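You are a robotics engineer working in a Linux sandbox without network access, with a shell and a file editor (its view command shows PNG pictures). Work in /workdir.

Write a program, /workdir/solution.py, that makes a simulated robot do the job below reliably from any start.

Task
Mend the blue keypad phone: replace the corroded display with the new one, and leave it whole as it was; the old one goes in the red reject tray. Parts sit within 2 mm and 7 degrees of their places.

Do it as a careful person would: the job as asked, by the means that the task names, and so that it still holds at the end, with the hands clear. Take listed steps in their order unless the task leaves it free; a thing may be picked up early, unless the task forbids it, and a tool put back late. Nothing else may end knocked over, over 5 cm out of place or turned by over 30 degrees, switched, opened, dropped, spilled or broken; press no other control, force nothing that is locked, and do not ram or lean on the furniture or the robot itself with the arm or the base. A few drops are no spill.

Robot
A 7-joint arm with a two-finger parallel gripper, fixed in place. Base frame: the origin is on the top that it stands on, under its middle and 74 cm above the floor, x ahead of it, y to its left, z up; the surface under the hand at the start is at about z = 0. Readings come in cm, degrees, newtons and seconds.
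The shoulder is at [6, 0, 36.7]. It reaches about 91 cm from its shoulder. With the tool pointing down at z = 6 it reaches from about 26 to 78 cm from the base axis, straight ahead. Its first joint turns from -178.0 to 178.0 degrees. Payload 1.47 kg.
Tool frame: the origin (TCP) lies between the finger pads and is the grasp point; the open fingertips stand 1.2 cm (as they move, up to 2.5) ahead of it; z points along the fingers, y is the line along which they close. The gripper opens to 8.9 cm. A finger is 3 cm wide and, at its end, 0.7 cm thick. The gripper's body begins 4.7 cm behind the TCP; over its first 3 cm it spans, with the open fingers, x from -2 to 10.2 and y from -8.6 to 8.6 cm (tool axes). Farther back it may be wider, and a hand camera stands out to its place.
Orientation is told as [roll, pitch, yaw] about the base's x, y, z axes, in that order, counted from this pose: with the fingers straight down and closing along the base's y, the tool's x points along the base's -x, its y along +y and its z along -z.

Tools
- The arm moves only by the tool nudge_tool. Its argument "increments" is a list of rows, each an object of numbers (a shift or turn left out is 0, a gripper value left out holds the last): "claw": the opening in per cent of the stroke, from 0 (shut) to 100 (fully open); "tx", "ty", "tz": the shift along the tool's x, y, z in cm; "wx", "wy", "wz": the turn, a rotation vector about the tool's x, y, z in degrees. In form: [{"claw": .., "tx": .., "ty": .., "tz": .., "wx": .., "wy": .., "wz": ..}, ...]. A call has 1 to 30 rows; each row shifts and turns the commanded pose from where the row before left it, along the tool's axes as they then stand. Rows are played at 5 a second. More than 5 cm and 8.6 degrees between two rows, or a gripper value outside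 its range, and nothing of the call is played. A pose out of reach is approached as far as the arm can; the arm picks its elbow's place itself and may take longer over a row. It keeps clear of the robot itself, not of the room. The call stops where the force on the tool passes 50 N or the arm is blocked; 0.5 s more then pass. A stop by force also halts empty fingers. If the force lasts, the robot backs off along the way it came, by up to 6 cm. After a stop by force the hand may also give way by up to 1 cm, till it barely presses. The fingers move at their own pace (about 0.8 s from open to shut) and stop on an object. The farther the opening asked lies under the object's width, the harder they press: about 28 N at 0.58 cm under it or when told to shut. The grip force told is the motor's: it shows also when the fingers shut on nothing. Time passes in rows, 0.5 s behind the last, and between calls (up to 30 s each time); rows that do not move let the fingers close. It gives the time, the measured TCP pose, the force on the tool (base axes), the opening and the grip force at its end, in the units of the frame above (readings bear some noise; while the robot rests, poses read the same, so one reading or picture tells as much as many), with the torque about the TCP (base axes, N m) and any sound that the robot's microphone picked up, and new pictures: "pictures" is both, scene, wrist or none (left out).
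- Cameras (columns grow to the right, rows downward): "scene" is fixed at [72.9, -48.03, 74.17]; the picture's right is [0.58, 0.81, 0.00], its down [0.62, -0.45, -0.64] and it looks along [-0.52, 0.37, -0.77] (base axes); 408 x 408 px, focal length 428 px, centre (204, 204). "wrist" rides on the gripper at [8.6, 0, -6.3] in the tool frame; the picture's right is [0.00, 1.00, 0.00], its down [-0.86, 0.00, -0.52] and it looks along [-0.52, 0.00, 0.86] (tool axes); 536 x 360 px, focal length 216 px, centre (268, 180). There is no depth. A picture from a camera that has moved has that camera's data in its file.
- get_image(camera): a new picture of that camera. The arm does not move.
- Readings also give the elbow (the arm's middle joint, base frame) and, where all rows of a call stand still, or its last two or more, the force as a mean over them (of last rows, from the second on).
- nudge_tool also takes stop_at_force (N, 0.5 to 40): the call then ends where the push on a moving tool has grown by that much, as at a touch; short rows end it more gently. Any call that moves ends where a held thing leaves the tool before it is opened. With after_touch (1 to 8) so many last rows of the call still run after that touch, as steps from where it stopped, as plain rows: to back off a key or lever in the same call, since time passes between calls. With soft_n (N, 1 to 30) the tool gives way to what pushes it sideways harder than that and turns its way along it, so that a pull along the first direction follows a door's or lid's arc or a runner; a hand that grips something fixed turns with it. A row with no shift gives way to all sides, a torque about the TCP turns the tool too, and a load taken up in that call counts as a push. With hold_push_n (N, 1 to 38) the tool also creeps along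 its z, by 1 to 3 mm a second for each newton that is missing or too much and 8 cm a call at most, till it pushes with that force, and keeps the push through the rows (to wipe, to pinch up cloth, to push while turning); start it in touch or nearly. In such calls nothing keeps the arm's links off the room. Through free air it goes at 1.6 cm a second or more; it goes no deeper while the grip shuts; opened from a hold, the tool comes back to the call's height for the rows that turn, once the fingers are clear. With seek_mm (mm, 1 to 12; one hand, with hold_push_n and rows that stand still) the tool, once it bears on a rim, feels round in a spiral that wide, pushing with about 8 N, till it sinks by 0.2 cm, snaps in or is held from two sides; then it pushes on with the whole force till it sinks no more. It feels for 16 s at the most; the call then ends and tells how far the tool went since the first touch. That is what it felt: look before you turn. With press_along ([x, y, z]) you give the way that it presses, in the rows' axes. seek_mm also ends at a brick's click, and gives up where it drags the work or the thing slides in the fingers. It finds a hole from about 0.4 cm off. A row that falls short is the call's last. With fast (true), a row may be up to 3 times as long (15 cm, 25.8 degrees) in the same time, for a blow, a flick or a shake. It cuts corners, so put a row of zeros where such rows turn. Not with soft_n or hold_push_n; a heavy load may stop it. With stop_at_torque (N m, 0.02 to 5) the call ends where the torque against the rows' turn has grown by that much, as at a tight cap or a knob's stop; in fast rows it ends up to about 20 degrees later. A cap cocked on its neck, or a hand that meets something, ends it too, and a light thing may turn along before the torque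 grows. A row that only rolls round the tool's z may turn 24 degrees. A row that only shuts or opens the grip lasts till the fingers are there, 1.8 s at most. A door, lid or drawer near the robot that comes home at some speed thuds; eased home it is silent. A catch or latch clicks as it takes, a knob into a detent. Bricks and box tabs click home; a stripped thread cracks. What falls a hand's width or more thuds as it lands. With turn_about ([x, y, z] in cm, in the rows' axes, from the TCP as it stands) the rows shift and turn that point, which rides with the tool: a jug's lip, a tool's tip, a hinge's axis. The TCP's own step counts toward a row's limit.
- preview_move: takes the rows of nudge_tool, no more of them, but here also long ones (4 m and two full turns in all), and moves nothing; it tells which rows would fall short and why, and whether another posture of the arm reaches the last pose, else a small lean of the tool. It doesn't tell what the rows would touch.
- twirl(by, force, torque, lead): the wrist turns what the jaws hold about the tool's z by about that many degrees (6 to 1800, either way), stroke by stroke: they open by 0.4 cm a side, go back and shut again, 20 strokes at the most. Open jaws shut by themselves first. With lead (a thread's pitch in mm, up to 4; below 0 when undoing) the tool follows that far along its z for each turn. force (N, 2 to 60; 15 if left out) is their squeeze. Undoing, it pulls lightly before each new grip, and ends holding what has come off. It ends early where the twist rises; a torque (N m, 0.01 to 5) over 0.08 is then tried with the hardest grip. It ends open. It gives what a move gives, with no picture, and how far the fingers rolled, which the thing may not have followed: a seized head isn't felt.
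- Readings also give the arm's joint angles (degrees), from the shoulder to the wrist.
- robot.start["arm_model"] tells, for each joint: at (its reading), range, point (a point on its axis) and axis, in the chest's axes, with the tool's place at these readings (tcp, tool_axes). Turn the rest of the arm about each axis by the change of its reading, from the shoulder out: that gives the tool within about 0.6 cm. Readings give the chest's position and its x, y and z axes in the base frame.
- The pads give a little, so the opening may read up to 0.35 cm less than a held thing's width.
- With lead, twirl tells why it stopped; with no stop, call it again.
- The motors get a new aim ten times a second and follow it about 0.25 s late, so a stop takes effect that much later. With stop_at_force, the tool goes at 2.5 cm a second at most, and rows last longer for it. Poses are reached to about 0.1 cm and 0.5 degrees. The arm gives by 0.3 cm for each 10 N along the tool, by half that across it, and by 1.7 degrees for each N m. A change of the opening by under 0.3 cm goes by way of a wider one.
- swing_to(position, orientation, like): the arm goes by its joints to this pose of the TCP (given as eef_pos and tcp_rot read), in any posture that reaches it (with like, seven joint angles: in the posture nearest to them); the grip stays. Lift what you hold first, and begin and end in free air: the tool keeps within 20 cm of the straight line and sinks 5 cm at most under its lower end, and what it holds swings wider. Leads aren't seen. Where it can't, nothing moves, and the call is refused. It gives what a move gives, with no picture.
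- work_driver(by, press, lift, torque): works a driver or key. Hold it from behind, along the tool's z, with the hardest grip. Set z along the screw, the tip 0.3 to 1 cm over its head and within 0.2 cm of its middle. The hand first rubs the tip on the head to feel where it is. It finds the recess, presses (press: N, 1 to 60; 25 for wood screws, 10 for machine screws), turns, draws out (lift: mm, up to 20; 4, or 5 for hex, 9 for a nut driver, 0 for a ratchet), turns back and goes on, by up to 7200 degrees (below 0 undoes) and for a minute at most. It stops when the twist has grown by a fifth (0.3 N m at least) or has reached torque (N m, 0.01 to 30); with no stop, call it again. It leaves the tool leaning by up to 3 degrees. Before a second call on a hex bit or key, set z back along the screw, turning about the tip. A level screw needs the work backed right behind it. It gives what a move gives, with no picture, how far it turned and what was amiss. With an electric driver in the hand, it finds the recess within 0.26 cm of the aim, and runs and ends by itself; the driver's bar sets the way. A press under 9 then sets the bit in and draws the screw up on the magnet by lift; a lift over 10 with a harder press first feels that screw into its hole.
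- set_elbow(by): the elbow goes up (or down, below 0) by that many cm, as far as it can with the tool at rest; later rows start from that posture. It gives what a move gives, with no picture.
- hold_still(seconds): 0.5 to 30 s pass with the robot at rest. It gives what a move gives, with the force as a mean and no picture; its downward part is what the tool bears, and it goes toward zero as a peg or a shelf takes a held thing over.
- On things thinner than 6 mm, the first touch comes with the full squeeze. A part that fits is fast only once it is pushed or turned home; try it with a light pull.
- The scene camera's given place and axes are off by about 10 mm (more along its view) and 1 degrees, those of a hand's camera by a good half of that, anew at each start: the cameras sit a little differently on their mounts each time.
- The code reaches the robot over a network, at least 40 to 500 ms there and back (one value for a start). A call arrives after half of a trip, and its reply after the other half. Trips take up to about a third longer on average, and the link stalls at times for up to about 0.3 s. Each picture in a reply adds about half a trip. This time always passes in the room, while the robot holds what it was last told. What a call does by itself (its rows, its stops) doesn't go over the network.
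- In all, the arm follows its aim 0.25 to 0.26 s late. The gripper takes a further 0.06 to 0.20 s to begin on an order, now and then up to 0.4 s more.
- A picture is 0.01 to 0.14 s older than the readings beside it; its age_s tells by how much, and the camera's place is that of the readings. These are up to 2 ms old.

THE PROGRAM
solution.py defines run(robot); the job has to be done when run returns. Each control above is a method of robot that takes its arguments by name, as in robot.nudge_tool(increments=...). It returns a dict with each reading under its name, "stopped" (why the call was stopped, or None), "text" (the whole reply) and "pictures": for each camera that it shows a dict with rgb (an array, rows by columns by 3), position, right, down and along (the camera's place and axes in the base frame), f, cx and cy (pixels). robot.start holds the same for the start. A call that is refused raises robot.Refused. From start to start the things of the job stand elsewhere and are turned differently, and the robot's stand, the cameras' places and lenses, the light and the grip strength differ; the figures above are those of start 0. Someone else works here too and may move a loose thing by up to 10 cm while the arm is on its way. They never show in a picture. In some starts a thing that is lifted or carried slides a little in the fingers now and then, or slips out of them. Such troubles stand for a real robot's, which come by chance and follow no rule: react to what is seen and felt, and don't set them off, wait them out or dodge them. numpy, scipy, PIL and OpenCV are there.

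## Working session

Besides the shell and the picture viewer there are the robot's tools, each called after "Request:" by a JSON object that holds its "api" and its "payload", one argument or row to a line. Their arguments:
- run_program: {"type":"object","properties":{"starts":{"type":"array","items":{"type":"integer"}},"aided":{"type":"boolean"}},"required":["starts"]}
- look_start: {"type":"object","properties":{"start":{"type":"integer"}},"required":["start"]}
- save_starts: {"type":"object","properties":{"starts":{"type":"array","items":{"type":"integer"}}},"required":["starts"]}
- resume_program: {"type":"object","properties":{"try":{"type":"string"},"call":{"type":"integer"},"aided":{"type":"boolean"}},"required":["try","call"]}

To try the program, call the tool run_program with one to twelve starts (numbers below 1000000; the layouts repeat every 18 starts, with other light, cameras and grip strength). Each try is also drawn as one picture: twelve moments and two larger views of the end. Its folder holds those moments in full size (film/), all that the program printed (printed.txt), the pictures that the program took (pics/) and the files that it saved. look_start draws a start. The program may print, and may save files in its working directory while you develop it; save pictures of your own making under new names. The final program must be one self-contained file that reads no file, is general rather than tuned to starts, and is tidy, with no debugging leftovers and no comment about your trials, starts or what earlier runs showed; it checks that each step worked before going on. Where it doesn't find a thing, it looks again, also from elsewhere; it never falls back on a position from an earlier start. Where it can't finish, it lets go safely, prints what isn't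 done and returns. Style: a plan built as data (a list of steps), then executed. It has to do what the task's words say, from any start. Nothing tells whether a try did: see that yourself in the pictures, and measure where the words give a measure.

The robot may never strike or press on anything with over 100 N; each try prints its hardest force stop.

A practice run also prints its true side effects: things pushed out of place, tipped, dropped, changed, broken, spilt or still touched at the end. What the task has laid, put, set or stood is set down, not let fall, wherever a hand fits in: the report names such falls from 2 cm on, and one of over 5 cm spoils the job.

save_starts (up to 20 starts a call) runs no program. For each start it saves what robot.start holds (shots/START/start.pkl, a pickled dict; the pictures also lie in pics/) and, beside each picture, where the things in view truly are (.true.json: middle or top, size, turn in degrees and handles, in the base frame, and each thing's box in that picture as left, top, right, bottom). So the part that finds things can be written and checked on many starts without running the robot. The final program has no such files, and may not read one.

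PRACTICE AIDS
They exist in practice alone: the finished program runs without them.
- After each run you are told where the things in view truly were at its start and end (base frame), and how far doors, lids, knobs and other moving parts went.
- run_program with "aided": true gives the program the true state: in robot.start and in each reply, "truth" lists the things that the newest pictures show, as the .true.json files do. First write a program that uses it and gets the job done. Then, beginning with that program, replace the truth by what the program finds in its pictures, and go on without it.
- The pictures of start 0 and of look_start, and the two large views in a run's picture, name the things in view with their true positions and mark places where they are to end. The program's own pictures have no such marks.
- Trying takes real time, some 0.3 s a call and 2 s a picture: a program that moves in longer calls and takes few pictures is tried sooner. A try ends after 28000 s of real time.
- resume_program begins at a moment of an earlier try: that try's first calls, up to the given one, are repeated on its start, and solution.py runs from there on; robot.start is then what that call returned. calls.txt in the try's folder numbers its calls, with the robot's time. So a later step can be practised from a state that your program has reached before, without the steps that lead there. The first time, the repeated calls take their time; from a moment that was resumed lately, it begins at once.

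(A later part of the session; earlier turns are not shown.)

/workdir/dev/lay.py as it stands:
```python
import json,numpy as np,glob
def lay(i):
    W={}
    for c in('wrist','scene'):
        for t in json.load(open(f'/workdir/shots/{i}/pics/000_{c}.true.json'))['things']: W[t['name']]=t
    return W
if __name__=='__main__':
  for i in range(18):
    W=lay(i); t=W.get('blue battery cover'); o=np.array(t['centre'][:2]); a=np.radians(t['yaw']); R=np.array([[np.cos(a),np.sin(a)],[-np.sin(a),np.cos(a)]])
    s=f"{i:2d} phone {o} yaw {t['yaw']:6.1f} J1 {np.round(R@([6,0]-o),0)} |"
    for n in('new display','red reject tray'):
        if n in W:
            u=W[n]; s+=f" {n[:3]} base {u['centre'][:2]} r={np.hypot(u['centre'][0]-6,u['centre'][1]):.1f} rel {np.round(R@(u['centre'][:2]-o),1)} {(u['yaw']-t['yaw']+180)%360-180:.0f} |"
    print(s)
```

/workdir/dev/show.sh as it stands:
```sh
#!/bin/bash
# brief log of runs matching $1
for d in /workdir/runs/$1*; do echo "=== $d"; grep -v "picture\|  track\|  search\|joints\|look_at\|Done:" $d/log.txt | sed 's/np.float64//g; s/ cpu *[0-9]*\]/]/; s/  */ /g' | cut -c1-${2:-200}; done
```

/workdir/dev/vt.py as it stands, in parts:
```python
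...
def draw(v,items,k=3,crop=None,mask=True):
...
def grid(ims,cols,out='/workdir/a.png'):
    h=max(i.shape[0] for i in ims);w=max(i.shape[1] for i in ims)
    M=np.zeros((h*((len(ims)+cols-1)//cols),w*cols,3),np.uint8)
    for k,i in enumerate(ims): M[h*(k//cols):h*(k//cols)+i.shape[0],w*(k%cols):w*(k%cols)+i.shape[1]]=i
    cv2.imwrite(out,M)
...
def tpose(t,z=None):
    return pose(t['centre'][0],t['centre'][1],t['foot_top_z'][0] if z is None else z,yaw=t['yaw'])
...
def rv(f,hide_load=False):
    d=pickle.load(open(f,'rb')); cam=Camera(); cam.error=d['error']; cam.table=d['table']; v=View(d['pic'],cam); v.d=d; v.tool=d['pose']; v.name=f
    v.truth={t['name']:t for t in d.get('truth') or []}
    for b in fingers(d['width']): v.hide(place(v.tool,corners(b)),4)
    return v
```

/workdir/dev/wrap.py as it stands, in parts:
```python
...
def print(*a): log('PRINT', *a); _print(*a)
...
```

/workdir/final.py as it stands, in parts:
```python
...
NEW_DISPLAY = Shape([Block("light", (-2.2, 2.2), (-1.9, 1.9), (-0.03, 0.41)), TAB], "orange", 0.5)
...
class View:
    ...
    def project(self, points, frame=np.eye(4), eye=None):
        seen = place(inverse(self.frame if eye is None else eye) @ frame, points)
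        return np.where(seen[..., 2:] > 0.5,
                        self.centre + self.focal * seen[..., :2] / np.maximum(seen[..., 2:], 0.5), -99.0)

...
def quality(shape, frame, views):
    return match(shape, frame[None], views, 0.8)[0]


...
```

View /workdir/runs/033_start2/film.png

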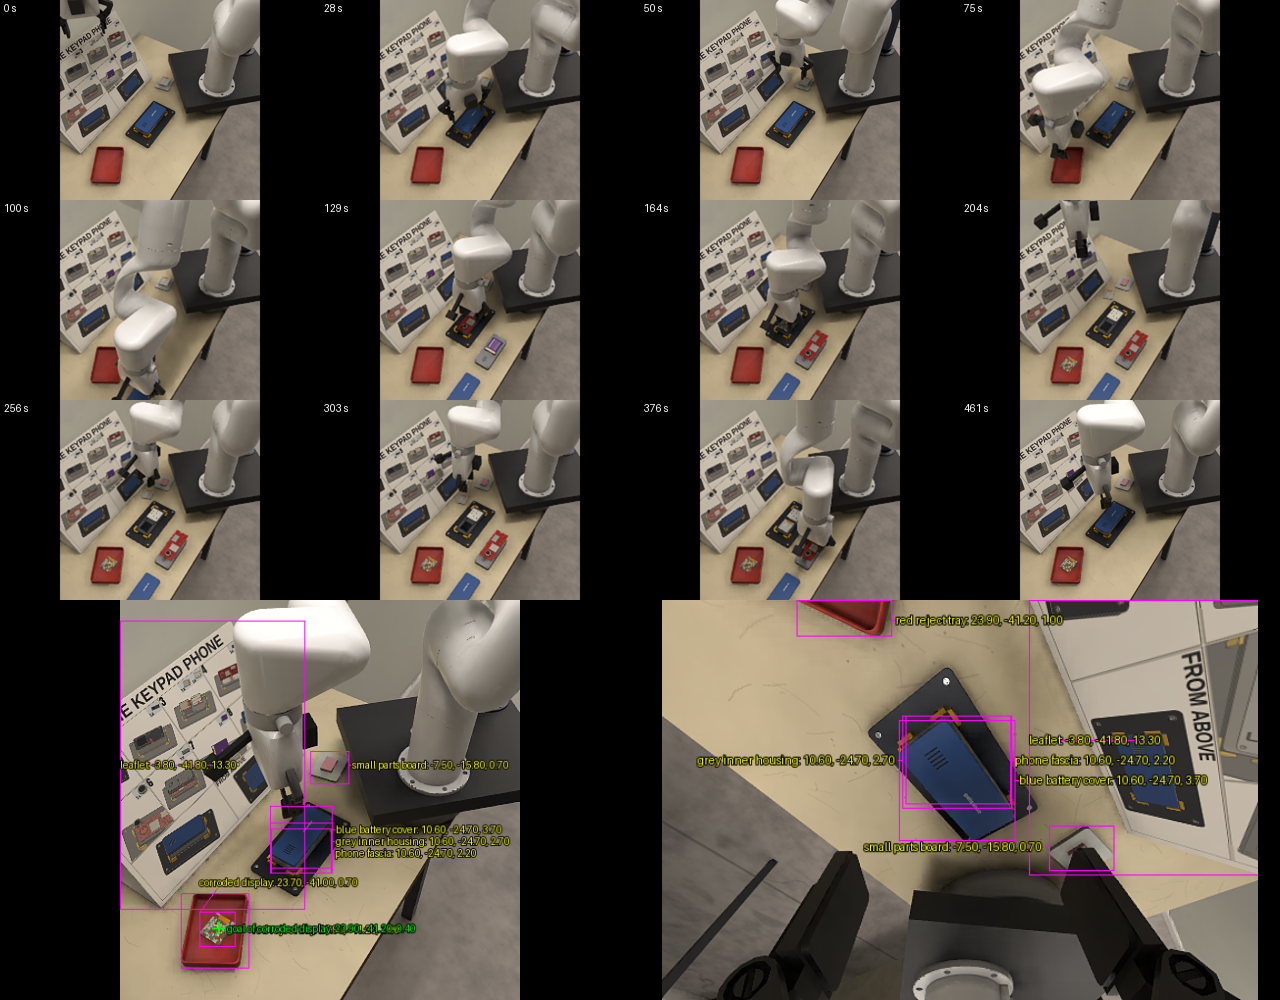

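```bash
cd /workdir; for s in 17 10 4; do dev/show.sh 033_start$s 175 | grep -v "close_up\|lined\|  miss\| miss \[0\.\(0\|1\)[0-9]* -\?0\.0" | grep -v "noted \(battery\|inner\|circuit\)" ; done | cut -c1-170
```

```text
=== /workdir/runs/033_start17
[ 32 c 11] calibrate 5 [-0.11 -0.85 -1.28 -0.15 -0.13 -0.21] phone [29.99 -4.97 0. ] -179.97363426414697 q [(1.1), (1.0), (0.95), (0.91), (0.9)] dir [(1.034), (0.846)] [ 
[ 55 c 17] swing [-34. 0. 0. 160. 0. 20. 0.] [-36. -32. 1. 147. 0. 64. -0.] 
[ 60 c 20] noted new display (13.36 0.60 1.44 yaw 39.6 tilt 7.7) TRUE (13.29 0.63 1.30 yaw 39.0 tilt 0)
[ 78 c 26] swing [ 3. 0. 0. 160. 0. 20. -0.] [ 3. -32. 0. 147. 0. 64. -0.] 
[ 82 c 29] noted reject tray (-22.82 -6.33 0.00 yaw 35.3 tilt 0.0) TRUE (-22.81 -6.35 0.00 yaw 35.0 tilt 0)
[ 87 c 30] choose battery cover OnTable ((5.6, 0.1, 0, 0.0, False, 0, 0, False, 0.0), 6.6, 'psi 12', 'OnTable')
[ 95 c 35] feel False F 2.5 miss [-0.1 0.05 -0. ] None
[ 101 c 38] EVENT None ['heard: pop']
[ 105 c 40] carried to (-18.00 6.00 0.00 yaw -0.0 tilt 0.0) at (-18.08 5.99 3.19 yaw -0.1 tilt 0.1)
[ 108 c 41] feel True F 2.5 miss [ 0.07 -0.03 -0.01] (-17.93 5.97 -0.01 yaw 0.5 tilt 0.3)
[ 112 c 44] choose inner housing OnTable ((5.4, 0.4, 0, 0.0, False, 0, 0, False, 0.0), 6.4, 'psi 12', 'OnTable')
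[ 122 c 49] feel False F 2.5 miss [ 0. -0.02 -0.03] None
[ 128 c 52] EVENT None ['heard: pop']
[ 132 c 54] carried to (-1.50 -12.00 0.00 yaw -0.0 tilt 0.0) at (-1.40 -12.06 3.19 yaw 0.3 tilt 0.1)
[ 135 c 55] feel True F 2.5 miss [-0.07 0.03 0.07] (-1.56 -11.99 0.07 yaw -0.2 tilt 0.4)
[ 141 c 59] choose circuit board OnBattery ((4.5, -0.35, 0, 0.0, False, 0, 0, False, 0.0), 5.5, 'psi 12', 'OnBattery')
[ 148 c 64] feel False F 2.5 miss [-0.06 -0.02 0.01] None
[ 157 c 69] carried to (0.26 -12.02 2.00 yaw -0.2 tilt 0.0) at (0.26 -12.11 3.40 yaw -0.3 tilt 0.3)
[ 160 c 70] feel True F 2.5 miss [-0.05 0.12 -0.09] (0.20 -11.90 1.91 yaw -0.0 tilt 0.2)
[ 167 c 74] choose corroded display InTray ((3.8, 0.15, 0, 0, False, 0, 0, False, 0.0), 4.8, 'psi 10', 'InTray')
[ 170 c 77] noted corroded display (-3.03 -0.00 2.00 yaw 0.0 tilt 0.0) TRUE (-3.01 0.04 2.00 yaw -0.0 tilt 0)
[ 185 c 84] carried to (-22.82 -6.33 0.40 yaw 5.3 tilt 0.0) at (-22.82 -6.32 3.19 yaw 5.2 tilt 0.1)
[ 185 c 85] noted reject tray (-23.08 -6.59 0.00 yaw 35.1 tilt 0.0) TRUE (-22.81 -6.35 0.00 yaw 35.0 tilt 0)
[ 189 c 86] feel True F 2.5 miss [-0.07 0.05 0.02] (-22.90 -6.28 0.42 yaw 5.6 tilt 0.1)
[ 192 c 89] noted corroded display (-22.83 -6.34 0.40 yaw 5.6 tilt 0.0) TRUE (-22.81 -6.25 0.40 yaw 6.0 tilt 0)
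[ 192 c 89] choose new display InPhone ((3.8, -0.45, -1.5, 0, False, 35, 0, False, 4.833333333333334), 4.8, 'psi 62', 'OnTable')
[ 198 c 92] noted new display (13.43 0.66 1.27 yaw 38.9 tilt 0.0) TRUE (13.29 0.63 1.30 yaw 39.0 tilt 0)
[ 203 c 94] feel False F 2.5 miss [-0.04 -0.03 -0.03] None
[ 213 c 98] carried to (-13.50 -15.00 0.00 yaw -0.0 tilt 0.0) at (-13.48 -15.08 3.52 yaw -0.1 tilt 0.3)
[ 216 c 99] feel True F 2.5 miss [-0.05 -0.02 0.5 ] (-13.56 -15.01 0.49 yaw -0.0 tilt 0.3)
[ 219 c102] noted new display (-13.56 -15.08 0.00 yaw 1.6 tilt 0.0) TRUE (-13.72 -15.06 0.00 yaw 1.0 tilt 0)
[ 219 c102] choose new display InPhone ((3.8, 0.15, 0, 0, False, 0, 0, False, 0.0), 4.8, 'psi -13', 'InPhone')
[ 224 c105] noted new display (-13.68 -15.06 0.00 yaw 1.3 tilt 0.0) TRUE (-13.72 -15.06 0.00 yaw 1.0 tilt 0)
[ 229 c107] feel False F 2.5 miss [ 0.03 -0.04 -0.04] None
[ 238 c111] carried to (-3.00 0.00 2.00 yaw -0.0 tilt 0.0) at (-2.94 0.04 3.40 yaw -0.3 tilt 0.2)
[ 252 c121] sink True F 2.5 z 4.62
[ 262 c128] sink True F 2.5 z 4.57
[ 263 c130] miss [0.01 0. 0. ] [-0.01 0. 0. 0. -0.02 0.06]
[ 265 c132] noted new display (-3.08 -0.03 2.00 yaw 0.4 tilt 0.0) TRUE (-3.01 0.04 2.00 yaw -0.0 tilt 0)
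[ 268 c133] choose circuit board InPhone ((4.5, -0.35, 0, 0.0, False, 0, 0, False, 0.0), 5.5, 'psi -16', 'InPhone')
[ 275 c138] feel False F 2.5 miss [ 0.01 -0.01 -0.05] None
[ 283 c142] carried to (-0.00 -0.00 2.50 yaw -0.0 tilt 0.0) at (0.09 -0.01 3.53 yaw -0.2 tilt 0.4)
[ 289 c147] sink True F 2.5 z 4.68
[ 289 c147] miss [0.05 0.23 0.21] [-0.01 0. 0.21 -0.21 0.11 0.38]
[ 304 c157] sink True F 2.5 z 4.44
[ 304 c157] miss [ 0.05 -0.02 -0.03] [ 0.02 0.03 -0.03 0.09 -0.15 -0.14]
[ 305 c159] miss [ 0.04 0. -0. ] [ 0.01 0.03 -0. 0. 0.02 -0.16]
[ 311 c162] choose inner housing InPhone ((5.4, 0.4, 0, 0.0, False, 0, 0, False, 0.0), 6.4, 'psi -16', 'InPhone')
[ 318 c167] feel False F 2.5 miss [ 0.01 -0.03 -0.05] None
[ 326 c171] carried to (-0.00 -0.00 1.90 yaw -0.0 tilt 0.0) at (0.02 0.16 3.68 yaw -0.3 tilt 0.2)
[ 336 c177] EVENT stopped in row 12: the force on the tool changed by as much as was asked; the commanded pose now lies on the row's line, as far along as the tool got ['
[ 336 c177] sink True F 2.5 z 4.47
[ 336 c177] miss [ 0.05 0. -0.01] [ 0.04 -0.01 -0.01 0. -0.1 0.21]
[ 338 c179] miss [ 0.04 -0. -0. ] [ 0.03 -0.01 -0. -0.01 -0.01 0.16]
[ 340 c181] choose battery cover InPhone ((5.6, 0.1, 0, 0.0, False, 0, 0, False, 0.0), 6.6, 'psi 15', 'InPhone')
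[ 350 c186] feel False F 2.5 miss [ 0.11 0.02 -0.06] None
[ 359 c190] carried to (-0.00 -0.00 3.30 yaw -0.0 tilt 0.0) at (0.00 0.05 4.52 yaw 0.1 tilt 0.4)
[ 365 c194] EVENT stopped in row 11: the force on the tool changed by as much as was asked; the commanded pose now lies on the row's line, as far along as the tool got ['
[ 365 c194] sink True F 2.5 z 5.57
[ 367 c196] miss [ 0.04 -0. -0. ] [-0. -0.04 -0. 0. 0.02 -0.03]
[ 374 c200] END
=== /workdir/runs/033_start10
[ 34 c 11] calibrate 5 [-0.29 -0.44 -0.38 0.37 -0.52 0.08] phone [24.71 17.71 0. ] -135.08753717406717 q [(1.1), (1.04), (0.97), (0.94), (0.94)] dir [(1.05), (0.863)] [ 0
[ 59 c 19] noted new display (15.81 6.41 1.27 yaw 31.1 tilt 0.0) TRUE (15.77 6.46 1.30 yaw 31.1 tilt 0)
[ 71 c 22] swing [ 10. 0. 0. 160. 0. 20. 0.] [ 10. -32. 0. 148. -0. 64. 0.] 
[ 81 c 28] noted reject tray (-23.29 -5.03 0.00 yaw -156.7 tilt 0.0) TRUE (-23.31 -4.99 0.00 yaw 23.1 tilt 0)
[ 87 c 29] choose battery cover OnTable ((5.6, 0.1, 0, 0.0, False, 0, 0, False, 0.0), 6.6, 'psi 1', 'OnTable')
[ 96 c 34] feel False F 2.5 miss [ 0.04 0.17 -0.02] None
[ 102 c 37] EVENT None ['heard: pop']
[ 107 c 39] carried to (-15.00 -15.00 0.00 yaw -0.0 tilt 0.0) at (-15.18 -14.92 2.99 yaw -0.0 tilt 0.3)
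[ 111 c 40] feel True F 2.5 miss [ 0.09 -0.04 0.05] (-14.91 -15.05 0.05 yaw -0.1 tilt 0.2)
[ 115 c 43] choose inner housing OnTable ((5.4, 0.4, 0, 0.0, False, 0, 0, False, 0.0), 6.4, 'psi 1', 'OnTable')
[ 127 c 48] feel False F 2.5 miss [ 0.04 -0.02 -0.05] None
[ 133 c 51] EVENT None ['heard: pop']
[ 137 c 53] carried to (1.50 -12.00 0.00 yaw -0.0 tilt 0.0) at (1.42 -12.01 3.03 yaw -0.0 tilt 0.3)
[ 141 c 54] feel True F 2.5 miss [ 0.01 -0.01 0.09] (1.50 -12.01 0.09 yaw -0.1 tilt 0.2)
[ 147 c 58] choose circuit board OnBattery ((4.5, -0.35, -1.2, 0.0, False, 0, 0, False, 1.2), 5.5, 'psi 1', 'OnBattery')
[ 156 c 63] feel False F 2.5 miss [-0. -0.01 -0.05] None
[ 166 c 68] carried to (3.26 -12.07 2.00 yaw -0.1 tilt 0.0) at (3.29 -12.02 3.38 yaw -0.0 tilt 0.2)
[ 168 c 69] feel True F 2.5 miss [-0.02 -0.02 0.26] (3.24 -12.09 2.26 yaw -0.0 tilt 0.2)
[ 176 c 73] choose corroded display InTray ((3.8, 0.15, 0, 0, False, 0, 0, False, 0.0), 4.8, 'psi 1', 'InTray')
[ 180 c 76] noted corroded display (-3.00 -0.01 2.00 yaw -0.0 tilt 0.0) TRUE (-3.03 0.06 2.00 yaw 0.1 tilt 0)
[ 195 c 83] carried to (-23.29 -5.03 0.40 yaw -6.7 tilt 0.0) at (-23.16 -4.97 3.04 yaw -6.6 tilt 0.1)
[ 195 c 84] noted reject tray (-23.23 -4.99 0.00 yaw -156.8 tilt 0.0) TRUE (-23.31 -4.99 0.00 yaw 23.1 tilt 0)
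[ 200 c 85] feel True F 2.5 miss [-0.15 -0.07 0.08] (-23.44 -5.10 0.48 yaw -6.6 tilt 0.0)
[ 204 c 88] noted corroded display (-23.44 -5.14 0.40 yaw -6.6 tilt 0.0) TRUE (-23.45 -5.13 0.40 yaw -6.9 tilt 0)
[ 207 c 89] choose new display InPhone ((4.4, -0.45, 0.8, 0, True, -30, 0, False, 4.8), 5.4, 'psi 156', 'OnTable')
[ 215 c 92] noted new display (15.81 6.42 1.27 yaw 31.2 tilt 0.0) TRUE (15.77 6.46 1.30 yaw 31.1 tilt 0)
[ 220 c 94] feel False F 2.5 miss [-0.14 0.24 0.34] None
[ 233 c 98] carried to (-13.50 3.00 0.00 yaw -0.0 tilt 0.0) at (-13.60 3.08 3.14 yaw 0.0 tilt 0.5)
[ 237 c 99] feel True F 2.5 miss [ 0.06 -0.1 0.11] (-13.44 2.89 0.12 yaw -0.1 tilt 0.3)
[ 240 c102] noted new display (-13.42 2.89 0.00 yaw -0.4 tilt 0.0) TRUE (-13.43 2.95 0.00 yaw 0.1 tilt 0)
[ 248 c104] swing [ 35. 0. 0. 160. 0. 20. -0.] [ 34. -32. 1. 147. 0. 64. -1.] 
[ 251 c105] choose new display InPhone ((3.8, 0.15, 0, 0, False, 0, 0, False, 0.0), 4.8, 'psi 5', 'InPhone')
[ 256 c108] noted new display (-13.46 2.90 0.00 yaw -0.2 tilt 0.0) TRUE (-13.43 2.95 0.00 yaw 0.1 tilt 0)
[ 261 c110] feel False F 2.5 miss [ 0.02 0.17 -0.03] None
[ 270 c114] carried to (-3.00 0.00 2.00 yaw -0.0 tilt 0.0) at (-3.15 0.01 3.35 yaw 0.1 tilt 0.2)
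[ 284 c123] sink True F 2.5 z 4.62
[ 286 c125] miss [0.02 0. 0. ] [-0.02 0. 0. -0. -0.01 -0. ]
[ 289 c127] noted new display (-3.02 -0.02 2.00 yaw -0.0 tilt 0.0) TRUE (-3.03 0.06 2.00 yaw 0.1 tilt 0)
[ 292 c128] choose circuit board InPhone ((4.5, -0.35, -1.2, 0.0, False, 0, 0, False, 1.2), 5.5, 'psi -26', 'InPhone')
[ 300 c133] feel False F 2.5 miss [-0.07 0.11 0.08] None
[ 309 c137] carried to (0.00 -0.00 2.50 yaw -0.0 tilt 0.0) at (0.07 0.06 3.58 yaw -0.4 tilt 0.3)
[ 316 c142] sink True F 2.5 z 4.60
[ 318 c144] miss [0.07 0. 0. ] [-0. 0.06 0. 0. -0. -0.07]
[ 324 c147] choose inner housing InPhone ((5.4, 0.4, 0, 0.0, False, 0, 0, False, 0.0), 6.4, 'psi -25', 'InPhone')
[ 333 c152] feel False F 2.5 miss [ 0.15 0.02 -0.12] None
[ 342 c156] carried to (0.00 -0.00 1.90 yaw -0.0 tilt 0.0) at (-0.04 0.09 3.77 yaw 0.2 tilt 0.2)
[ 359 c166] EVENT stopped in row 10: the force on the tool changed by as much as was asked; the commanded pose now lies on the row's line, as far along as the tool got ['
[ 359 c166] sink True F 2.5 z 4.69
[ 359 c166] miss [ 0.07 0. -0.01] [-0.03 -0.04 -0.01 -0.2 -0.02 0.19]
[ 362 c168] miss [ 0.02 0. -0. ] [-0. 0.01 -0. -0. 0.01 0.11]
[ 365 c170] choose battery cover InPhone ((5.6, 0.1, 0, 0.0, False, 0, 0, False, 0.0), 6.6, 'psi -20', 'InPhone')
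[ 376 c175] feel False F 2.5 miss [-0.15 0.04 -0.04] None
[ 386 c179] carried to (0.00 -0.00 3.30 yaw -0.0 tilt 0.0) at (-0.07 -0.01 4.23 yaw 0.3 tilt 0.2)
[ 400 c187] sink True F 2.5 z 5.64
[ 400 c187] miss [0.08 0.1 0.09] [-0.07 0.03 0.09 -0. -0.11 0.01]
[ 402 c188] EVENT stopped in row 5: the force on the tool changed by as much as was asked; the commanded pose now lies on the row's line, as far along as the tool got ['h
[ 402 c188] sink True F 12 z 5.56
[ 403 c190] miss [0.04 0. 0. ] [-0. 0.02 0. -0. -0.01 0.14]
[ 411 c194] END
=== /workdir/runs/033_start4
[ 33 c 12] calibrate 5 [ 0.07 0.02 0.28 -0.62 -0.48 -0.5 ] phone [25.02 -9.99 0. ] 0.12944290736966238 q [(1.04), (0.96), (0.96), (0.82), (0.89)] dir [(0.851), (1.016)] [
[ 62 c 24] swing [-104. 0. 0. 160. 0. 20. -0.] [-105. -32. 1. 147. 1. 64. -1.] 
[ 70 c 27] noted new display (18.06 6.03 1.27 yaw -1.9 tilt 0.0) TRUE (18.04 6.07 1.30 yaw -2.1 tilt 0)
[ 82 c 30] swing [-97. 0. 0. 160. 0. 20. -0.] [-98. -32. 0. 147. 0. 65. -0.] 
[ 92 c 36] noted reject tray (-24.54 3.54 0.00 yaw 162.5 tilt 0.0) TRUE (-24.37 3.56 0.00 yaw -18.1 tilt 0)
[ 99 c 38] swing [-14. 0. 0. 160. 0. 20. 0.] [-14. -32. -0. 147. -0. 64. 1.] 
[ 101 c 39] choose battery cover OnTable ((5.6, 0.1, 0, 0.0, False, 0, 0, False, 0.0), 6.6, 'psi 28', 'OnTable')
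[ 109 c 44] feel False F 2.5 miss [-0.06 0.03 0.02] None
[ 112 c 46] EVENT None ['heard: pop']
[ 120 c 49] carried to (-24.00 -9.00 0.00 yaw 0.0 tilt 0.0) at (-24.08 -8.85 3.06 yaw -0.2 tilt 0.3)
[ 123 c 50] feel True F 2.5 miss [ 0.06 -0.13 0.02] (-23.95 -9.13 0.02 yaw -0.1 tilt 0.2)
[ 126 c 53] choose inner housing OnTable ((5.4, 0.4, 0, 0.0, False, 0, 0, False, 0.0), 6.4, 'psi 28', 'OnTable')
[ 136 c 58] feel False F 2.5 miss [ 0.07 -0.01 -0.14] None
[ 141 c 61] EVENT None ['heard: pop']
[ 145 c 63] carried to (-7.50 -12.00 0.00 yaw 0.0 tilt 0.0) at (-7.64 -12.10 3.16 yaw 0.3 tilt 0.2)
[ 148 c 64] feel True F 2.5 miss [0.01 0.14 0.09] (-7.50 -11.86 0.09 yaw -0.2 tilt 0.2)
[ 154 c 68] choose circuit board OnBattery ((4.5, -0.35, 0, 0.0, False, 0, 0, False, 0.0), 5.5, 'psi 28', 'OnBattery')
[ 161 c 73] feel False F 2.5 miss [ 0.12 -0.18 -0.02] None
[ 170 c 78] carried to (-5.63 -11.90 2.00 yaw 0.2 tilt 0.0) at (-5.55 -11.90 3.35 yaw -0.0 tilt 0.2)
[ 172 c 79] feel True F 2.5 miss [-0.08 0.03 0.06] (-5.71 -11.87 2.06 yaw 0.1 tilt 0.2)
[ 179 c 83] choose corroded display InTray ((3.8, 0.15, 0, 0, False, 0, 0, False, 0.0), 4.8, 'psi 25', 'InTray')
[ 182 c 86] noted corroded display (-3.03 -0.00 2.00 yaw -0.1 tilt 0.0) TRUE (-2.98 0.02 2.00 yaw -0.1 tilt 0)
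[ 187 c 88] feel False F 2.5 miss [ 0. -0.07 -0.07] None
[ 196 c 93] carried to (-24.54 3.54 0.40 yaw 12.5 tilt 0.0) at (-24.54 3.56 3.07 yaw 12.4 tilt 0.2)
[ 196 c 94] noted reject tray (-24.61 3.56 0.00 yaw 162.3 tilt 0.0) TRUE (-24.37 3.56 0.00 yaw -18.1 tilt 0)
[ 199 c 95] feel True F 2.5 miss [-0.07 -0.04 0.15] (-24.61 3.50 0.55 yaw 12.5 tilt 0.1)
[ 202 c 98] noted corroded display (-24.54 3.49 0.40 yaw 12.8 tilt 0.0) TRUE (-24.57 3.47 0.40 yaw 12.9 tilt 0)
[ 205 c 99] choose new display InPhone ((4.4, -0.45, 0, 0, True, -20, -8, False, 5.333333333333333), 5.666666666666667, 'psi 166', 'OnTable')
[ 213 c102] noted new display (18.06 6.06 1.27 yaw -2.1 tilt 0.0) TRUE (18.04 6.07 1.30 yaw -2.1 tilt 0)
[ 218 c104] feel False F 2.5 miss [-0.09 0.04 -0.01] None
[ 230 c108] carried to (-13.50 1.50 0.00 yaw 0.0 tilt 0.0) at (-13.58 1.56 3.60 yaw 0.2 tilt 0.2)
[ 236 c112] noted new display (-13.49 1.62 0.00 yaw -0.6 tilt 0.0) TRUE (-13.47 1.64 0.00 yaw -0.1 tilt 0)
[ 242 c114] swing [-22. 0. 0. 160. 0. 20. -0.] [-21. -31. -0. 147. 0. 64. -0.] 
[ 245 c115] choose new display InPhone ((3.8, 0.15, 0, 0, False, 0, 0, False, 0.0), 4.8, 'psi 19', 'InPhone')
[ 248 c118] noted new display (-13.46 1.53 0.00 yaw -0.3 tilt 0.0) TRUE (-13.47 1.64 0.00 yaw -0.1 tilt 0)
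[ 253 c120] feel False F 2.5 miss [ 0.03 -0.06 -0. ] None
[ 260 c124] carried to (-3.00 0.00 2.00 yaw 0.0 tilt 0.0) at (-3.05 0.02 3.30 yaw 0.2 tilt 0.1)
[ 266 c128] sink True F 2.5 z 4.61
[ 267 c130] miss [0.02 0. 0. ] [ 0.01 0.01 0. 0. -0.03 0.15]
[ 270 c132] noted new display (-3.03 0.02 2.00 yaw 0.1 tilt 0.0) TRUE (-2.98 0.02 2.00 yaw -0.1 tilt 0)
[ 272 c133] choose circuit board InPhone ((4.5, -0.35, 0, 0.0, False, 0, 0, False, 0.0), 5.5, 'psi -4', 'InPhone')
[ 279 c138] feel False F 2.5 miss [ 0.06 0.09 -0.13] None
[ 287 c142] carried to (0.00 0.00 2.50 yaw 0.0 tilt 0.0) at (0.08 0.01 3.73 yaw -0.3 tilt 0.1)
[ 301 c152] sink True F 2.5 z 4.39
[ 301 c152] miss [ 0.06 -0. -0. ] [ 0.02 -0.04 -0. -0. -0.02 -0.13]
[ 308 c157] choose inner housing InPhone ((5.4, 0.4, 0, 0.0, False, 0, 0, False, 0.0), 6.4, 'psi -4', 'InPhone')
[ 315 c162] feel False F 2.5 miss [ 0.06 0.02 -0.03] None
[ 323 c166] carried to (0.00 0.00 1.90 yaw 0.0 tilt 0.0) at (0.00 -0.02 3.76 yaw 0.1 tilt 0.1)
[ 332 c172] EVENT stopped in row 12: the force on the tool changed by as much as was asked; the commanded pose now lies on the row's line, as far along as the tool got ['
[ 332 c172] sink True F 2.5 z 4.45
[ 332 c172] miss [ 0.06 -0.02 -0.04] [-0.01 0.03 -0.05 0.21 -0.14 0.18]
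[ 334 c174] miss [0.04 0. 0. ] [-0. 0.02 0. -0.01 -0.01 0.18]
[ 345 c178] swing [-28. 0. 0. 160. 0. 20. 0.] [-28. -32. 1. 147. -0. 64. 0.] 
[ 345 c178] choose battery cover InPhone ((5.6, 0.1, 0, 0.0, False, 0, 0, False, 0.0), 6.6, 'psi 1', 'InPhone')
[ 354 c183] feel False F 2.5 miss [ 0.01 -0.01 -0.05] None
[ 364 c187] carried to (0.00 0.00 3.30 yaw 0.0 tilt 0.0) at (-0.03 -0.02 4.52 yaw -0.0 tilt 0.2)
[ 375 c195] sink True F 2.5 z 5.68
[ 375 c195] miss [0.08 0.15 0.14] [-0.02 -0.06 0.14 -0. -0.13 0.18]
[ 377 c196] sink True F 12 z 5.56
[ 378 c198] miss [0.05 0. 0. ] [-0.01 -0.03 0. 0. -0.01 0.11]
[ 388 c203] EVENT stopped in row 13: the force on the tool changed by as much as was asked; the commanded pose now lies on the row's line, as far along as the tool got ['
[ 388 c203] feel True F 20 miss [0.03 0.12 0.06] None
[ 389 c204] pressed True
[ 392 c206] END
```

```bash
cd /workdir; sed -n 105,130p runs/033_start2/calls.txt | cut -c1-260; grep -n "c 9[0-9]\|c 89" runs/033_start2/log.txt | cut -c1-220
```

```text
105 164.9 s preview_move
106 167.1 s nudge_tool
107 167.1 s get_image
108 170.8 s nudge_tool
109 172.1 s nudge_tool
110 173.9 s nudge_tool
111 174.0 s get_image
112 176.1 s preview_move
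113 176.2 s preview_move
114 177.2 s nudge_tool
115 183.8 s nudge_tool
116 184.6 s nudge_tool
117 184.7 s get_image
118 186.3 s nudge_tool
119 187.7 s nudge_tool
120 189.5 s nudge_tool
121 191.9 s nudge_tool
122 193.3 s nudge_tool
123 193.8 s preview_move
124 196.9 s nudge_tool
125 198.1 s nudge_tool
126 199.3 s nudge_tool
127 199.7 s preview_move
128 204.1 s nudge_tool
129 208.2 s swing_to
130 208.2 s preview_move
127:[  174 c 89 cpu  44]       picture wrist 
128:[  174 c 89 cpu  44]     track corroded display 1 q 1.02 (-20.77 2.31 0.44 yaw 1.4 tilt 0.4) from (-20.77 2.31 0.47 yaw 1.4 tilt 0.2) TRUE (-20.73 2.26 0.40 yaw 0.8 tilt 0)
129:[  174 c 89 cpu  44]     noted corroded display (-20.75 2.31 0.40 yaw 1.4 tilt 0.0) TRUE (-20.73 2.26 0.40 yaw 0.8 tilt 0)
130:[  174 c 89 cpu  44] PRINT Done: put the corroded display in the reject tray.
131:[  174 c 89 cpu  46]   choose new display InPhone ((3.8, -0.45, -1.5, 0, False, -45, 0, False, 5.5), 4.8, 'psi -90', 'OnTable')
132:[  185 c 92 cpu  46]       joints [ -4.  53. -56. 159.  34.  38. 113.]
133:[  185 c 93 cpu  46]       picture wrist 
134:[  185 c 93 cpu  46]     track new display 1 q 1.01 (19.27 6.43 1.15 yaw 11.0 tilt 0.7) from (19.20 6.41 1.27 yaw 10.5 tilt 0.0) TRUE (19.17 6.38 1.30 yaw 10.8 tilt 0)
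135:[  185 c 93 cpu  46]     noted new display (19.25 6.43 1.27 yaw 11.1 tilt 0.0) TRUE (19.17 6.38 1.30 yaw 10.8 tilt 0)
136:[  188 c 95 cpu  46]     feel False F 2.5 miss [-0.74 -0.11  0.75] None
137:[  197 c 99 cpu  47]       EVENT stopped in row 13: the held thing left the tool; the commanded pose is now the measured one []
138:[  197 c 99 cpu  47] PRINT Trying again: the part slipped out of the fingers.
```

```bash
cd /workdir; cat dev/vt.py; grep -n "c1[0-2][0-9] " runs/033_start2/log.txt | grep "track\|search\|look_at\|noted\|picture" | cut -c1-230 | head -40
```

```text
import sys,glob,pickle,time; sys.path.insert(0,'/workdir/dev')
for f in ("p1","p2","p3","p4","p5"): exec(open(f'/workdir/src/{f}.py').read())
np.set_printoptions(precision=2,suppress=True,linewidth=200)
def toolpose(l):
    T=np.eye(4); T[:3,:3]=Rotation.from_euler('xyz',l['tcp_rot'],degrees=True).as_matrix()@np.diag([-1.,1,-1]); T[:3,3]=l['eef_pos']; return T
def mkview(d,cam):
    v=View(d['pic'],cam); v.tool=toolpose(d['last']); v.truth={t['name']:t for t in d.get('truth') or []}
    for b in fingers(d['last']['width']): v.hide(place(v.tool,corners(b)),2)
    return v
def lv(f,cam):
    v=mkview(pickle.load(open(f,'rb')),cam); v.name=f; return v
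def draw(v,items,k=3,crop=None,mask=True):
    im=cv2.resize(np.clip(v.rgb,0,255).astype(np.uint8)[...,::-1],None,fx=k,fy=k,interpolation=cv2.INTER_CUBIC)
    if mask:
        c,_=cv2.findContours(cv2.resize((v.open==0).astype(np.uint8),None,fx=k,fy=k),cv2.RETR_LIST,cv2.CHAIN_APPROX_SIMPLE); cv2.drawContours(im,c,-1,(255,0,255),1)
    for sh,T in items:
        i,px,n=visible_edges(sh,T,v)
        for p,nn in zip(px,n):
            t=nn[::-1]*[1,-1]*1.2
            cv2.line(im,tuple(np.round(((p-t)*k-.5)*16).astype(int)),tuple(np.round(((p+t)*k-.5)*16).astype(int)),(0,255,0),1,cv2.LINE_AA,4)
    if crop: im=im[crop[1]*k:crop[3]*k,crop[0]*k:crop[2]*k]
    return np.ascontiguousarray(im)
def grid(ims,cols,out='/workdir/a.png'):
    h=max(i.shape[0] for i in ims);w=max(i.shape[1] for i in ims)
    M=np.zeros((h*((len(ims)+cols-1)//cols),w*cols,3),np.uint8)
    for k,i in enumerate(ims): M[h*(k//cols):h*(k//cols)+i.shape[0],w*(k%cols):w*(k%cols)+i.shape[1]]=i
    cv2.imwrite(out,M)
def old_calibrate(views,T,cam,free_phone=True):
    for v in views: v.own=track(PHONE,T,[v],(.6,.6,.5,1,1,2))[0]
    M=[measure_edges(PHONE,v.own,v,1.5) for v in views]
    for it in range(3):
        def err(x):
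            E=cam.error@twist(x[:6]); P=T@pose(x[6],x[7],yaw=x[8]) if free_phone else T
            return np.concatenate([edge_errors(PHONE,P,v,m,v.given@E) for v,m in zip(views,M)])
        r=least_squares(err,np.zeros(9),loss='soft_l1',f_scale=.4); x=r.x
        cam.error=cam.error@twist(x[:6]); T=T@pose(x[6],x[7],yaw=x[8]) if free_phone else T
        M=[measure_edges(PHONE,T,v,1.5) for v in views]
    return T,np.median(np.abs(r.fun))

from lay import lay
def startviews(i):
    s=pickle.load(open(f'/workdir/shots/{i}/start.pkl','rb'))
    sc=View(s['pictures']['scene'],Camera()); wr=mkview(dict(pic=s['pictures']['wrist'],last=s),Camera())
    return s,sc,wr
def tpose(t,z=None):
    return pose(t['centre'][0],t['centre'][1],t['foot_top_z'][0] if z is None else z,yaw=t['yaw'])
def err(T,F,sym=360):
    o=offset(T,F); h=(heading(F)-heading(T)+sym/2)%sym-sym/2
    return np.r_[place(inverse(T),F[None,:3,3])[0],h,tilt(F)]
def rv(f,hide_load=False):
    d=pickle.load(open(f,'rb')); cam=Camera(); cam.error=d['error']; cam.table=d['table']; v=View(d['pic'],cam); v.d=d; v.tool=d['pose']; v.name=f
    v.truth={t['name']:t for t in d.get('truth') or []}
    for b in fingers(d['width']): v.hide(place(v.tool,corners(b)),4)
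    return v
142:[  212 c106 cpu  47]       picture wrist 
143:[  212 c106 cpu  47]   look_at (4.37 10.15 0.00 yaw -135.2 tilt 0.0) 10 ('(5.74 8.73 9.89 yaw 134.9 tilt 0.3)', 'psi 12')
144:[  212 c106 cpu  48]     search new display 0.90 (11.36 8.06 -0.75 yaw 23.4 tilt 4.2) 0.69 (8.95 9.10 2.56 yaw 22.9 tilt 15.9) 0.61 (11.22 8.72 -0.26 yaw -4.6 tilt 24.5) TRUE (10.83 8.38 0.00 yaw 21.8 tilt 0)
146:[  216 c109 cpu  49]       picture wrist 
147:[  216 c109 cpu  49]   look_at (11.36 8.06 -0.75 yaw -135.2 tilt 0.0) 10 ('(11.47 7.99 10.18 yaw 104.7 tilt 0.1)', 'psi -8')
148:[  216 c109 cpu  50]     search new display 0.91 (10.82 8.22 -0.28 yaw 22.7 tilt 4.4) 0.85 (10.64 8.57 0.55 yaw 26.0 tilt 9.1) 0.57 (10.44 8.92 0.43 yaw 0.3 tilt 27.6) TRUE (10.83 8.38 0.00 yaw 21.8 tilt 0)
150:[  221 c112 cpu  50]       picture wrist 
151:[  221 c112 cpu  50]   look_at (10.82 8.22 -0.28 yaw -135.2 tilt 0.0) 10 ('(10.83 8.23 9.96 yaw 164.8 tilt 0.1)', 'psi 51')
152:[  221 c112 cpu  51]     search new display 1.03 (11.09 8.35 -0.48 yaw 22.6 tilt 1.7) 0.77 (9.83 8.43 2.01 yaw 22.8 tilt 20.4) TRUE (10.83 8.38 0.00 yaw 21.8 tilt 0)
153:[  221 c112 cpu  52]     track new display 2 q 0.94 (10.80 8.35 -0.04 yaw 21.8 tilt 7.3) from (10.82 8.22 -0.28 yaw 22.7 tilt 4.4) TRUE (10.83 8.38 0.00 yaw 21.8 tilt 0)
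154:[  221 c112 cpu  52]     track new display 2 q 0.94 (10.80 8.36 -0.03 yaw 21.9 tilt 7.6) from (10.64 8.57 0.55 yaw 26.0 tilt 9.1) TRUE (10.83 8.38 0.00 yaw 21.8 tilt 0)
155:[  221 c112 cpu  52]     track new display 2 q 0.93 (10.75 8.37 0.08 yaw 20.3 tilt 10.4) from (10.44 8.92 0.43 yaw 0.3 tilt 27.6) TRUE (10.83 8.38 0.00 yaw 21.8 tilt 0)
156:[  221 c112 cpu  53]     track new display 2 q 0.94 (10.80 8.35 -0.04 yaw 21.8 tilt 7.3) from (11.09 8.35 -0.48 yaw 22.6 tilt 1.7) TRUE (10.83 8.38 0.00 yaw 21.8 tilt 0)
157:[  221 c112 cpu  53]     track new display 2 q 0.95 (10.78 8.36 0.04 yaw 21.6 tilt 9.0) from (9.83 8.43 2.01 yaw 22.8 tilt 20.4) TRUE (10.83 8.38 0.00 yaw 21.8 tilt 0)
158:[  221 c112 cpu  53]     track new display 2 q 0.94 (10.80 8.35 -0.03 yaw 21.9 tilt 7.9) from (10.78 8.36 0.04 yaw 21.6 tilt 9.0) TRUE (10.83 8.38 0.00 yaw 21.8 tilt 0)
159:[  221 c112 cpu  53]     noted new display (10.80 8.35 -0.03 yaw 21.9 tilt 7.9) TRUE (10.83 8.38 0.00 yaw 21.8 tilt 0)
162:[  230 c116 cpu  55]       picture wrist 
163:[  230 c116 cpu  55]     track new display 1 q 0.89 (10.98 8.55 -0.04 yaw 23.4 tilt 6.6) from (10.80 8.35 -0.03 yaw 21.9 tilt 7.9) TRUE (10.83 8.38 0.00 yaw 21.8 tilt 0)
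164:[  230 c116 cpu  55]     noted new display (10.98 8.55 -0.04 yaw 23.4 tilt 6.6) TRUE (10.83 8.38 0.00 yaw 21.8 tilt 0)
171:[  245 c125 cpu  56]       picture wrist 
172:[  245 c125 cpu  56]   look_at (10.98 8.55 -0.04 yaw -135.2 tilt 0.0) 10 ('(11.11 8.44 10.12 yaw 104.8 tilt 0.2)', 'psi -8')
173:[  245 c125 cpu  57]     search new display 0.88 (10.67 8.71 -0.03 yaw 20.4 tilt 6.0) 0.53 (10.45 9.08 0.07 yaw 0.8 tilt 1.8) 0.38 (11.35 7.79 -0.97 yaw 53.9 tilt 9.3) TRUE (10.62 8.74 0.00 yaw 19.8 tilt 0)
175:[  251 c128 cpu  57]       picture wrist 
176:[  251 c128 cpu  57]   look_at (10.67 8.71 -0.03 yaw -135.2 tilt 0.0) 10 ('(10.56 8.77 9.91 yaw 164.7 tilt 0.3)', 'psi 51')
177:[  251 c128 cpu  58]     search new display 1.02 (10.91 8.76 -0.38 yaw 20.2 tilt 0.9) 0.83 (10.70 9.09 -0.25 yaw 5.6 tilt 24.4) TRUE (10.62 8.74 0.00 yaw 19.8 tilt 0)
178:[  251 c128 cpu  59]     track new display 2 q 0.92 (10.65 8.78 0.08 yaw 20.1 tilt 6.5) from (10.67 8.71 -0.03 yaw 20.4 tilt 6.0) TRUE (10.62 8.74 0.00 yaw 19.8 tilt 0)
179:[  251 c128 cpu  59]     track new display 2 q 0.91 (10.65 8.78 0.08 yaw 19.9 tilt 6.4) from (10.45 9.08 0.07 yaw 0.8 tilt 1.8) TRUE (10.62 8.74 0.00 yaw 19.8 tilt 0)
180:[  251 c128 cpu  59]     track new display 2 q 0.90 (10.71 8.72 -0.09 yaw 22.8 tilt 5.5) from (11.35 7.79 -0.97 yaw 53.9 tilt 9.3) TRUE (10.62 8.74 0.00 yaw 19.8 tilt 0)
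181:[  251 c128 cpu  59]     track new display 2 q 0.92 (10.65 8.78 0.08 yaw 20.2 tilt 6.2) from (10.91 8.76 -0.38 yaw 20.2 tilt 0.9) TRUE (10.62 8.74 0.00 yaw 19.8 tilt 0)
182:[  251 c128 cpu  60]     track new display 2 q 0.90 (10.62 8.86 0.12 yaw 18.9 tilt 4.0) from (10.70 9.09 -0.25 yaw 5.6 tilt 24.4) TRUE (10.62 8.74 0.00 yaw 19.8 tilt 0)
183:[  251 c128 cpu  60]     track new display 2 q 0.92 (10.65 8.78 0.08 yaw 20.1 tilt 6.4) from (10.65 8.78 0.08 yaw 20.1 tilt 6.5) TRUE (10.62 8.74 0.00 yaw 19.8 tilt 0)
184:[  251 c128 cpu  60]     noted new display (10.65 8.78 0.08 yaw 20.1 tilt 6.4) TRUE (10.62 8.74 0.00 yaw 19.8 tilt 0)
```

```bash
cd /workdir/dev; cat > t14.py <<'E'
from vt import *
R='/workdir/runs/033_start2/'
ims=[]
for n in (109,112,116,128):
    v=rv(R+'%03d.pkl'%n); t=v.truth['new display']; T=tpose(t)
    c=v.project(np.zeros((1,3)),T)[0].astype(int)
    crop=(max(c[0]-55,0),max(c[1]-55,0),c[0]+55,c[1]+55)
    ims+= [draw(v,[],4,crop),]
    ims+= [draw(v,[(NEW_DISPLAY,T)],4,crop),]
    print(n,quality(NEW_DISPLAY,T,[v]))
grid(ims[::2]+ims[1::2],4)
E
python t14.py
```

```text
109 0.8168975409860579
112 0.9416145749037392
116 0.8284569777933759
128 0.9472080846505617
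```

View /workdir/a.png

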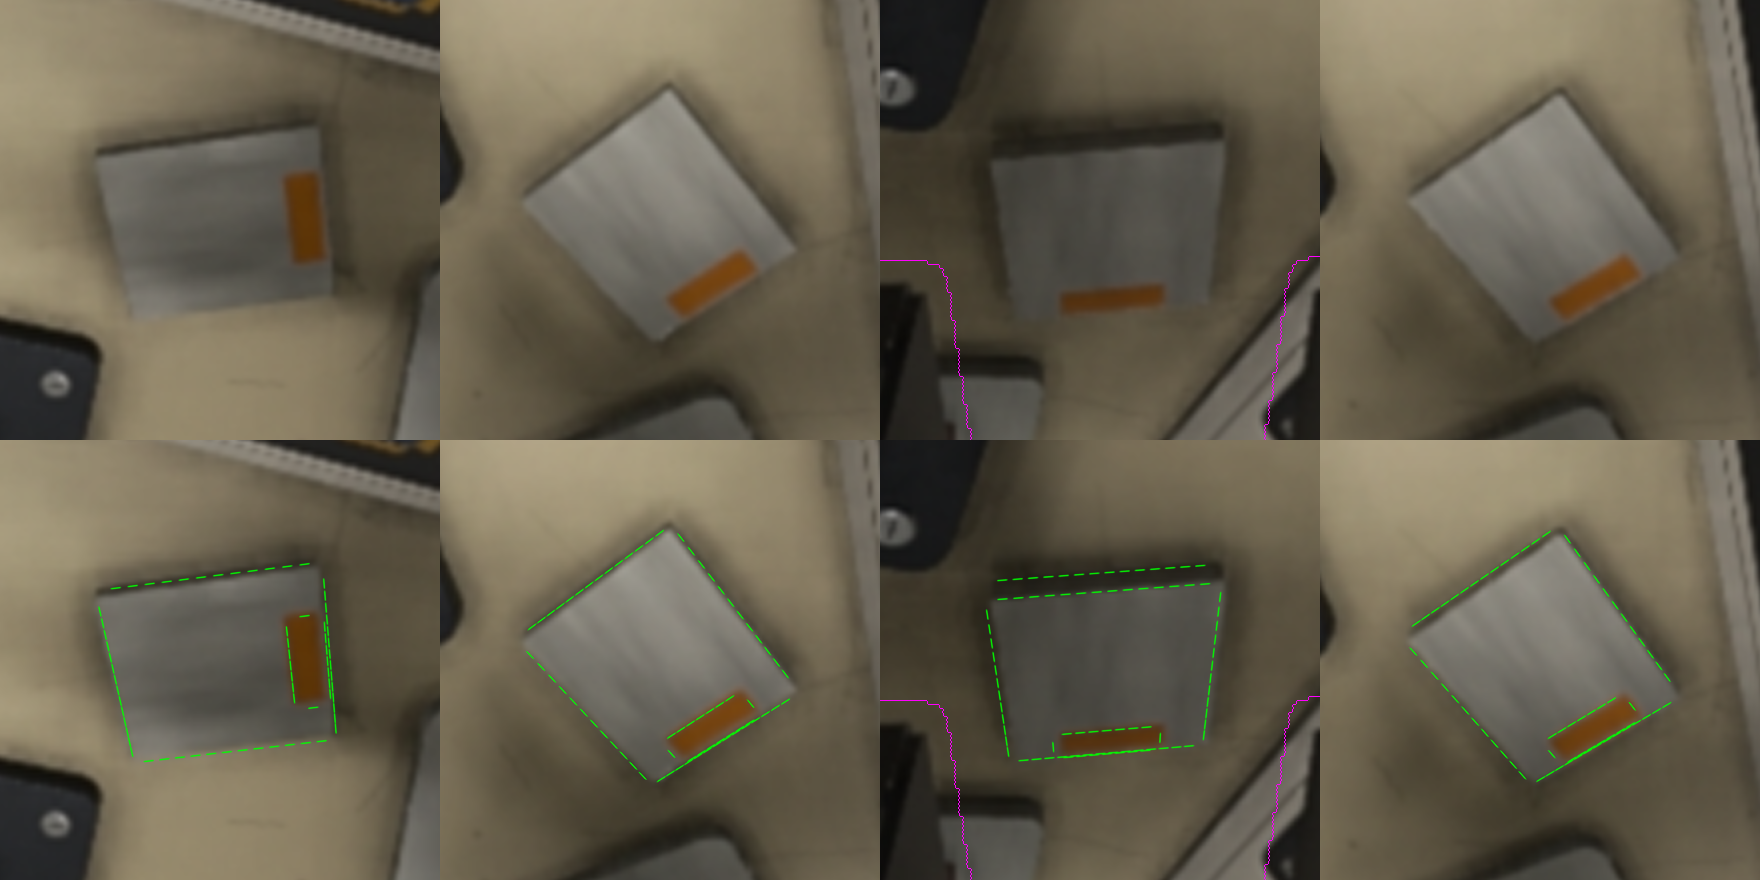

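```bash
cd /workdir; cat > solution.py <<'E'
def run(robot):
    print(robot.start["text"])
    print({k:v for k,v in robot.start.items() if k not in ("text","pictures","truth","arm_model")})
    o=robot.preview_move(increments=[{"tz":0.3}]*4); print(o["text"])
    o=robot.nudge_tool(increments=[{"tz":0.1}]*10, stop_at_force=2.5, pictures="both"); print(o["text"])
E
```

```text
(no output)
```

Request:
{"api": "resume_program", "payload": {
  "try": "033_start2",
  "call": 119,
  "aided": true
}}

```text
start 2: the program ran to its end; ended at 192 s after 2 calls; force stops 0; side effects: none; picture: runs/034_start2/film.png
truly, at the start (base frame, cm): new display middle [-7.5, -15.8, 1.6], turned 146.0 degrees; phone fascia middle [10.6, -24.7, 2.2], turned 135.0 degrees; grey inner housing middle [10.6, -24.7, 2.7], turned 135.0 degrees; blue battery cover middle [10.6, -24.7, 3.7], turned 135.0 degrees; tray top [23.9, -41.2, 0.4], turned 167.0 degrees; leaflet middle [-3.8, -41.8, 13.3], turned 135.0 degrees; red reject tray middle [23.9, -41.2, 1.0], turned 167.0 degrees; small parts board middle [-7.5, -15.8, 0.7], turned 146.0 degrees
truly, at the end (base frame, cm): keypad middle [8.8, -22.9, 2.2], turned 135.0 degrees; new display middle [-7.5, -15.8, 1.6], turned 146.0 degrees; red circuit board middle [21.9, -19.0, 2.2], turned 135.0 degrees; round speaker middle [24.7, -21.8, 2.4], turned 135.0 degrees; phone fascia middle [10.6, -24.7, 2.2], turned 135.0 degrees; grey inner housing middle [23.4, -20.5, 0.9], turned 135.0 degrees; blue battery cover middle [34.9, -32.0, 0.4], turned 135.0 degrees; corroded display middle [23.6, -40.9, 0.7], turned 137.0 degrees; tray top [23.9, -41.2, 0.4], turned 167.0 degrees; small parts board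 middle [-7.5, -15.8, 0.7], turned 146.0 degrees; leaflet middle [-3.8, -41.8, 13.3], turned 135.0 degrees; red reject tray middle [23.9, -41.2, 1.0], turned 167.0 degrees
t: 188.8
eef_pos: [-5.22, -17.45, 4.18]
tcp_rot: [-0.3, 44.9, -34.0]
contact_force: [-0.3, -0.3, -0.6]
wrist_torque: [0.02, -0.02, -0.01]
width: 4.8
finger_force: 0.2
joint angles: [-7.6, 58.4, -49.8, 158.3, 45.8, 34.5, 105.7]
elbow: [32.03, -7.46, 49.51]
out of reach, approached as far as the arm can: row 4 (row 4: the arm would meet the robot's body; short by 0.4 cm and 0.0 degrees)
joints allow a turn about the tool's z of: [60.0, 0.0]
chest position: [-0.0, -0.01, 36.69]
chest axes: [[1.0, 0.0, 0.0], [0.0, 1.0, 0.0], [0.0, 0.0, 1.0]]
{'stopped': None, 't': 188.8, 'eef_pos': [-5.22, -17.45, 4.18], 'tcp_rot': [-0.3, 44.9, -34.0], 'contact_force': [-0.3, -0.3, -0.6], 'wrist_torque': [0.02, -0.02, -0.01], 'width': 4.8, 'finger_force': 0.2, 'joint angles': [-7.6, 58.4, -49.8, 158.3, 45.8, 34.5, 105.7], 'elbow': [32.03, -7.46, 49.51], 'out of reach, approached as far as the arm can': "row 4 (row 4: the arm would meet the robot's body; short by 0.4 cm and 0.0 degrees)", "joints allow a turn about the tool's z of": [60.0, 0.0], 'chest position': [-0.0, -0.01, 36.69], 'chest axes': [[1.0, 0.0, 0.0], [0.0, 1.0, 0.0], [0.0, 0.0, 1.0]]}
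would fall short: row 1, 2, 3, 4 (row 1: the arm would meet the robot's body; short by 0.3 cm and 0.0 degrees; no clear posture reaches the last pose from here; it does with the tool turned by [0.0, 13.0, 7.0] degrees about the base axes)
t: 191.4
eef_pos: [-5.22, -17.45, 4.18]
tcp_rot: [-0.3, 44.9, -34.0]
contact_force: [0.3, 0.3, 0.6]
wrist_torque: [-0.02, 0.02, 0.02]
width: 4.8
finger_force: 0.0
joint angles: [-7.6, 58.4, -49.8, 158.3, 45.8, 34.5, 105.7]
elbow: [32.03, -7.46, 49.51]
joints allow a turn about the tool's z of: [60.0, 0.0]
chest position: [-0.0, -0.01, 36.69]
chest axes: [[1.0, 0.0, 0.0], [0.0, 1.0, 0.0], [0.0, 0.0, 1.0]]
```

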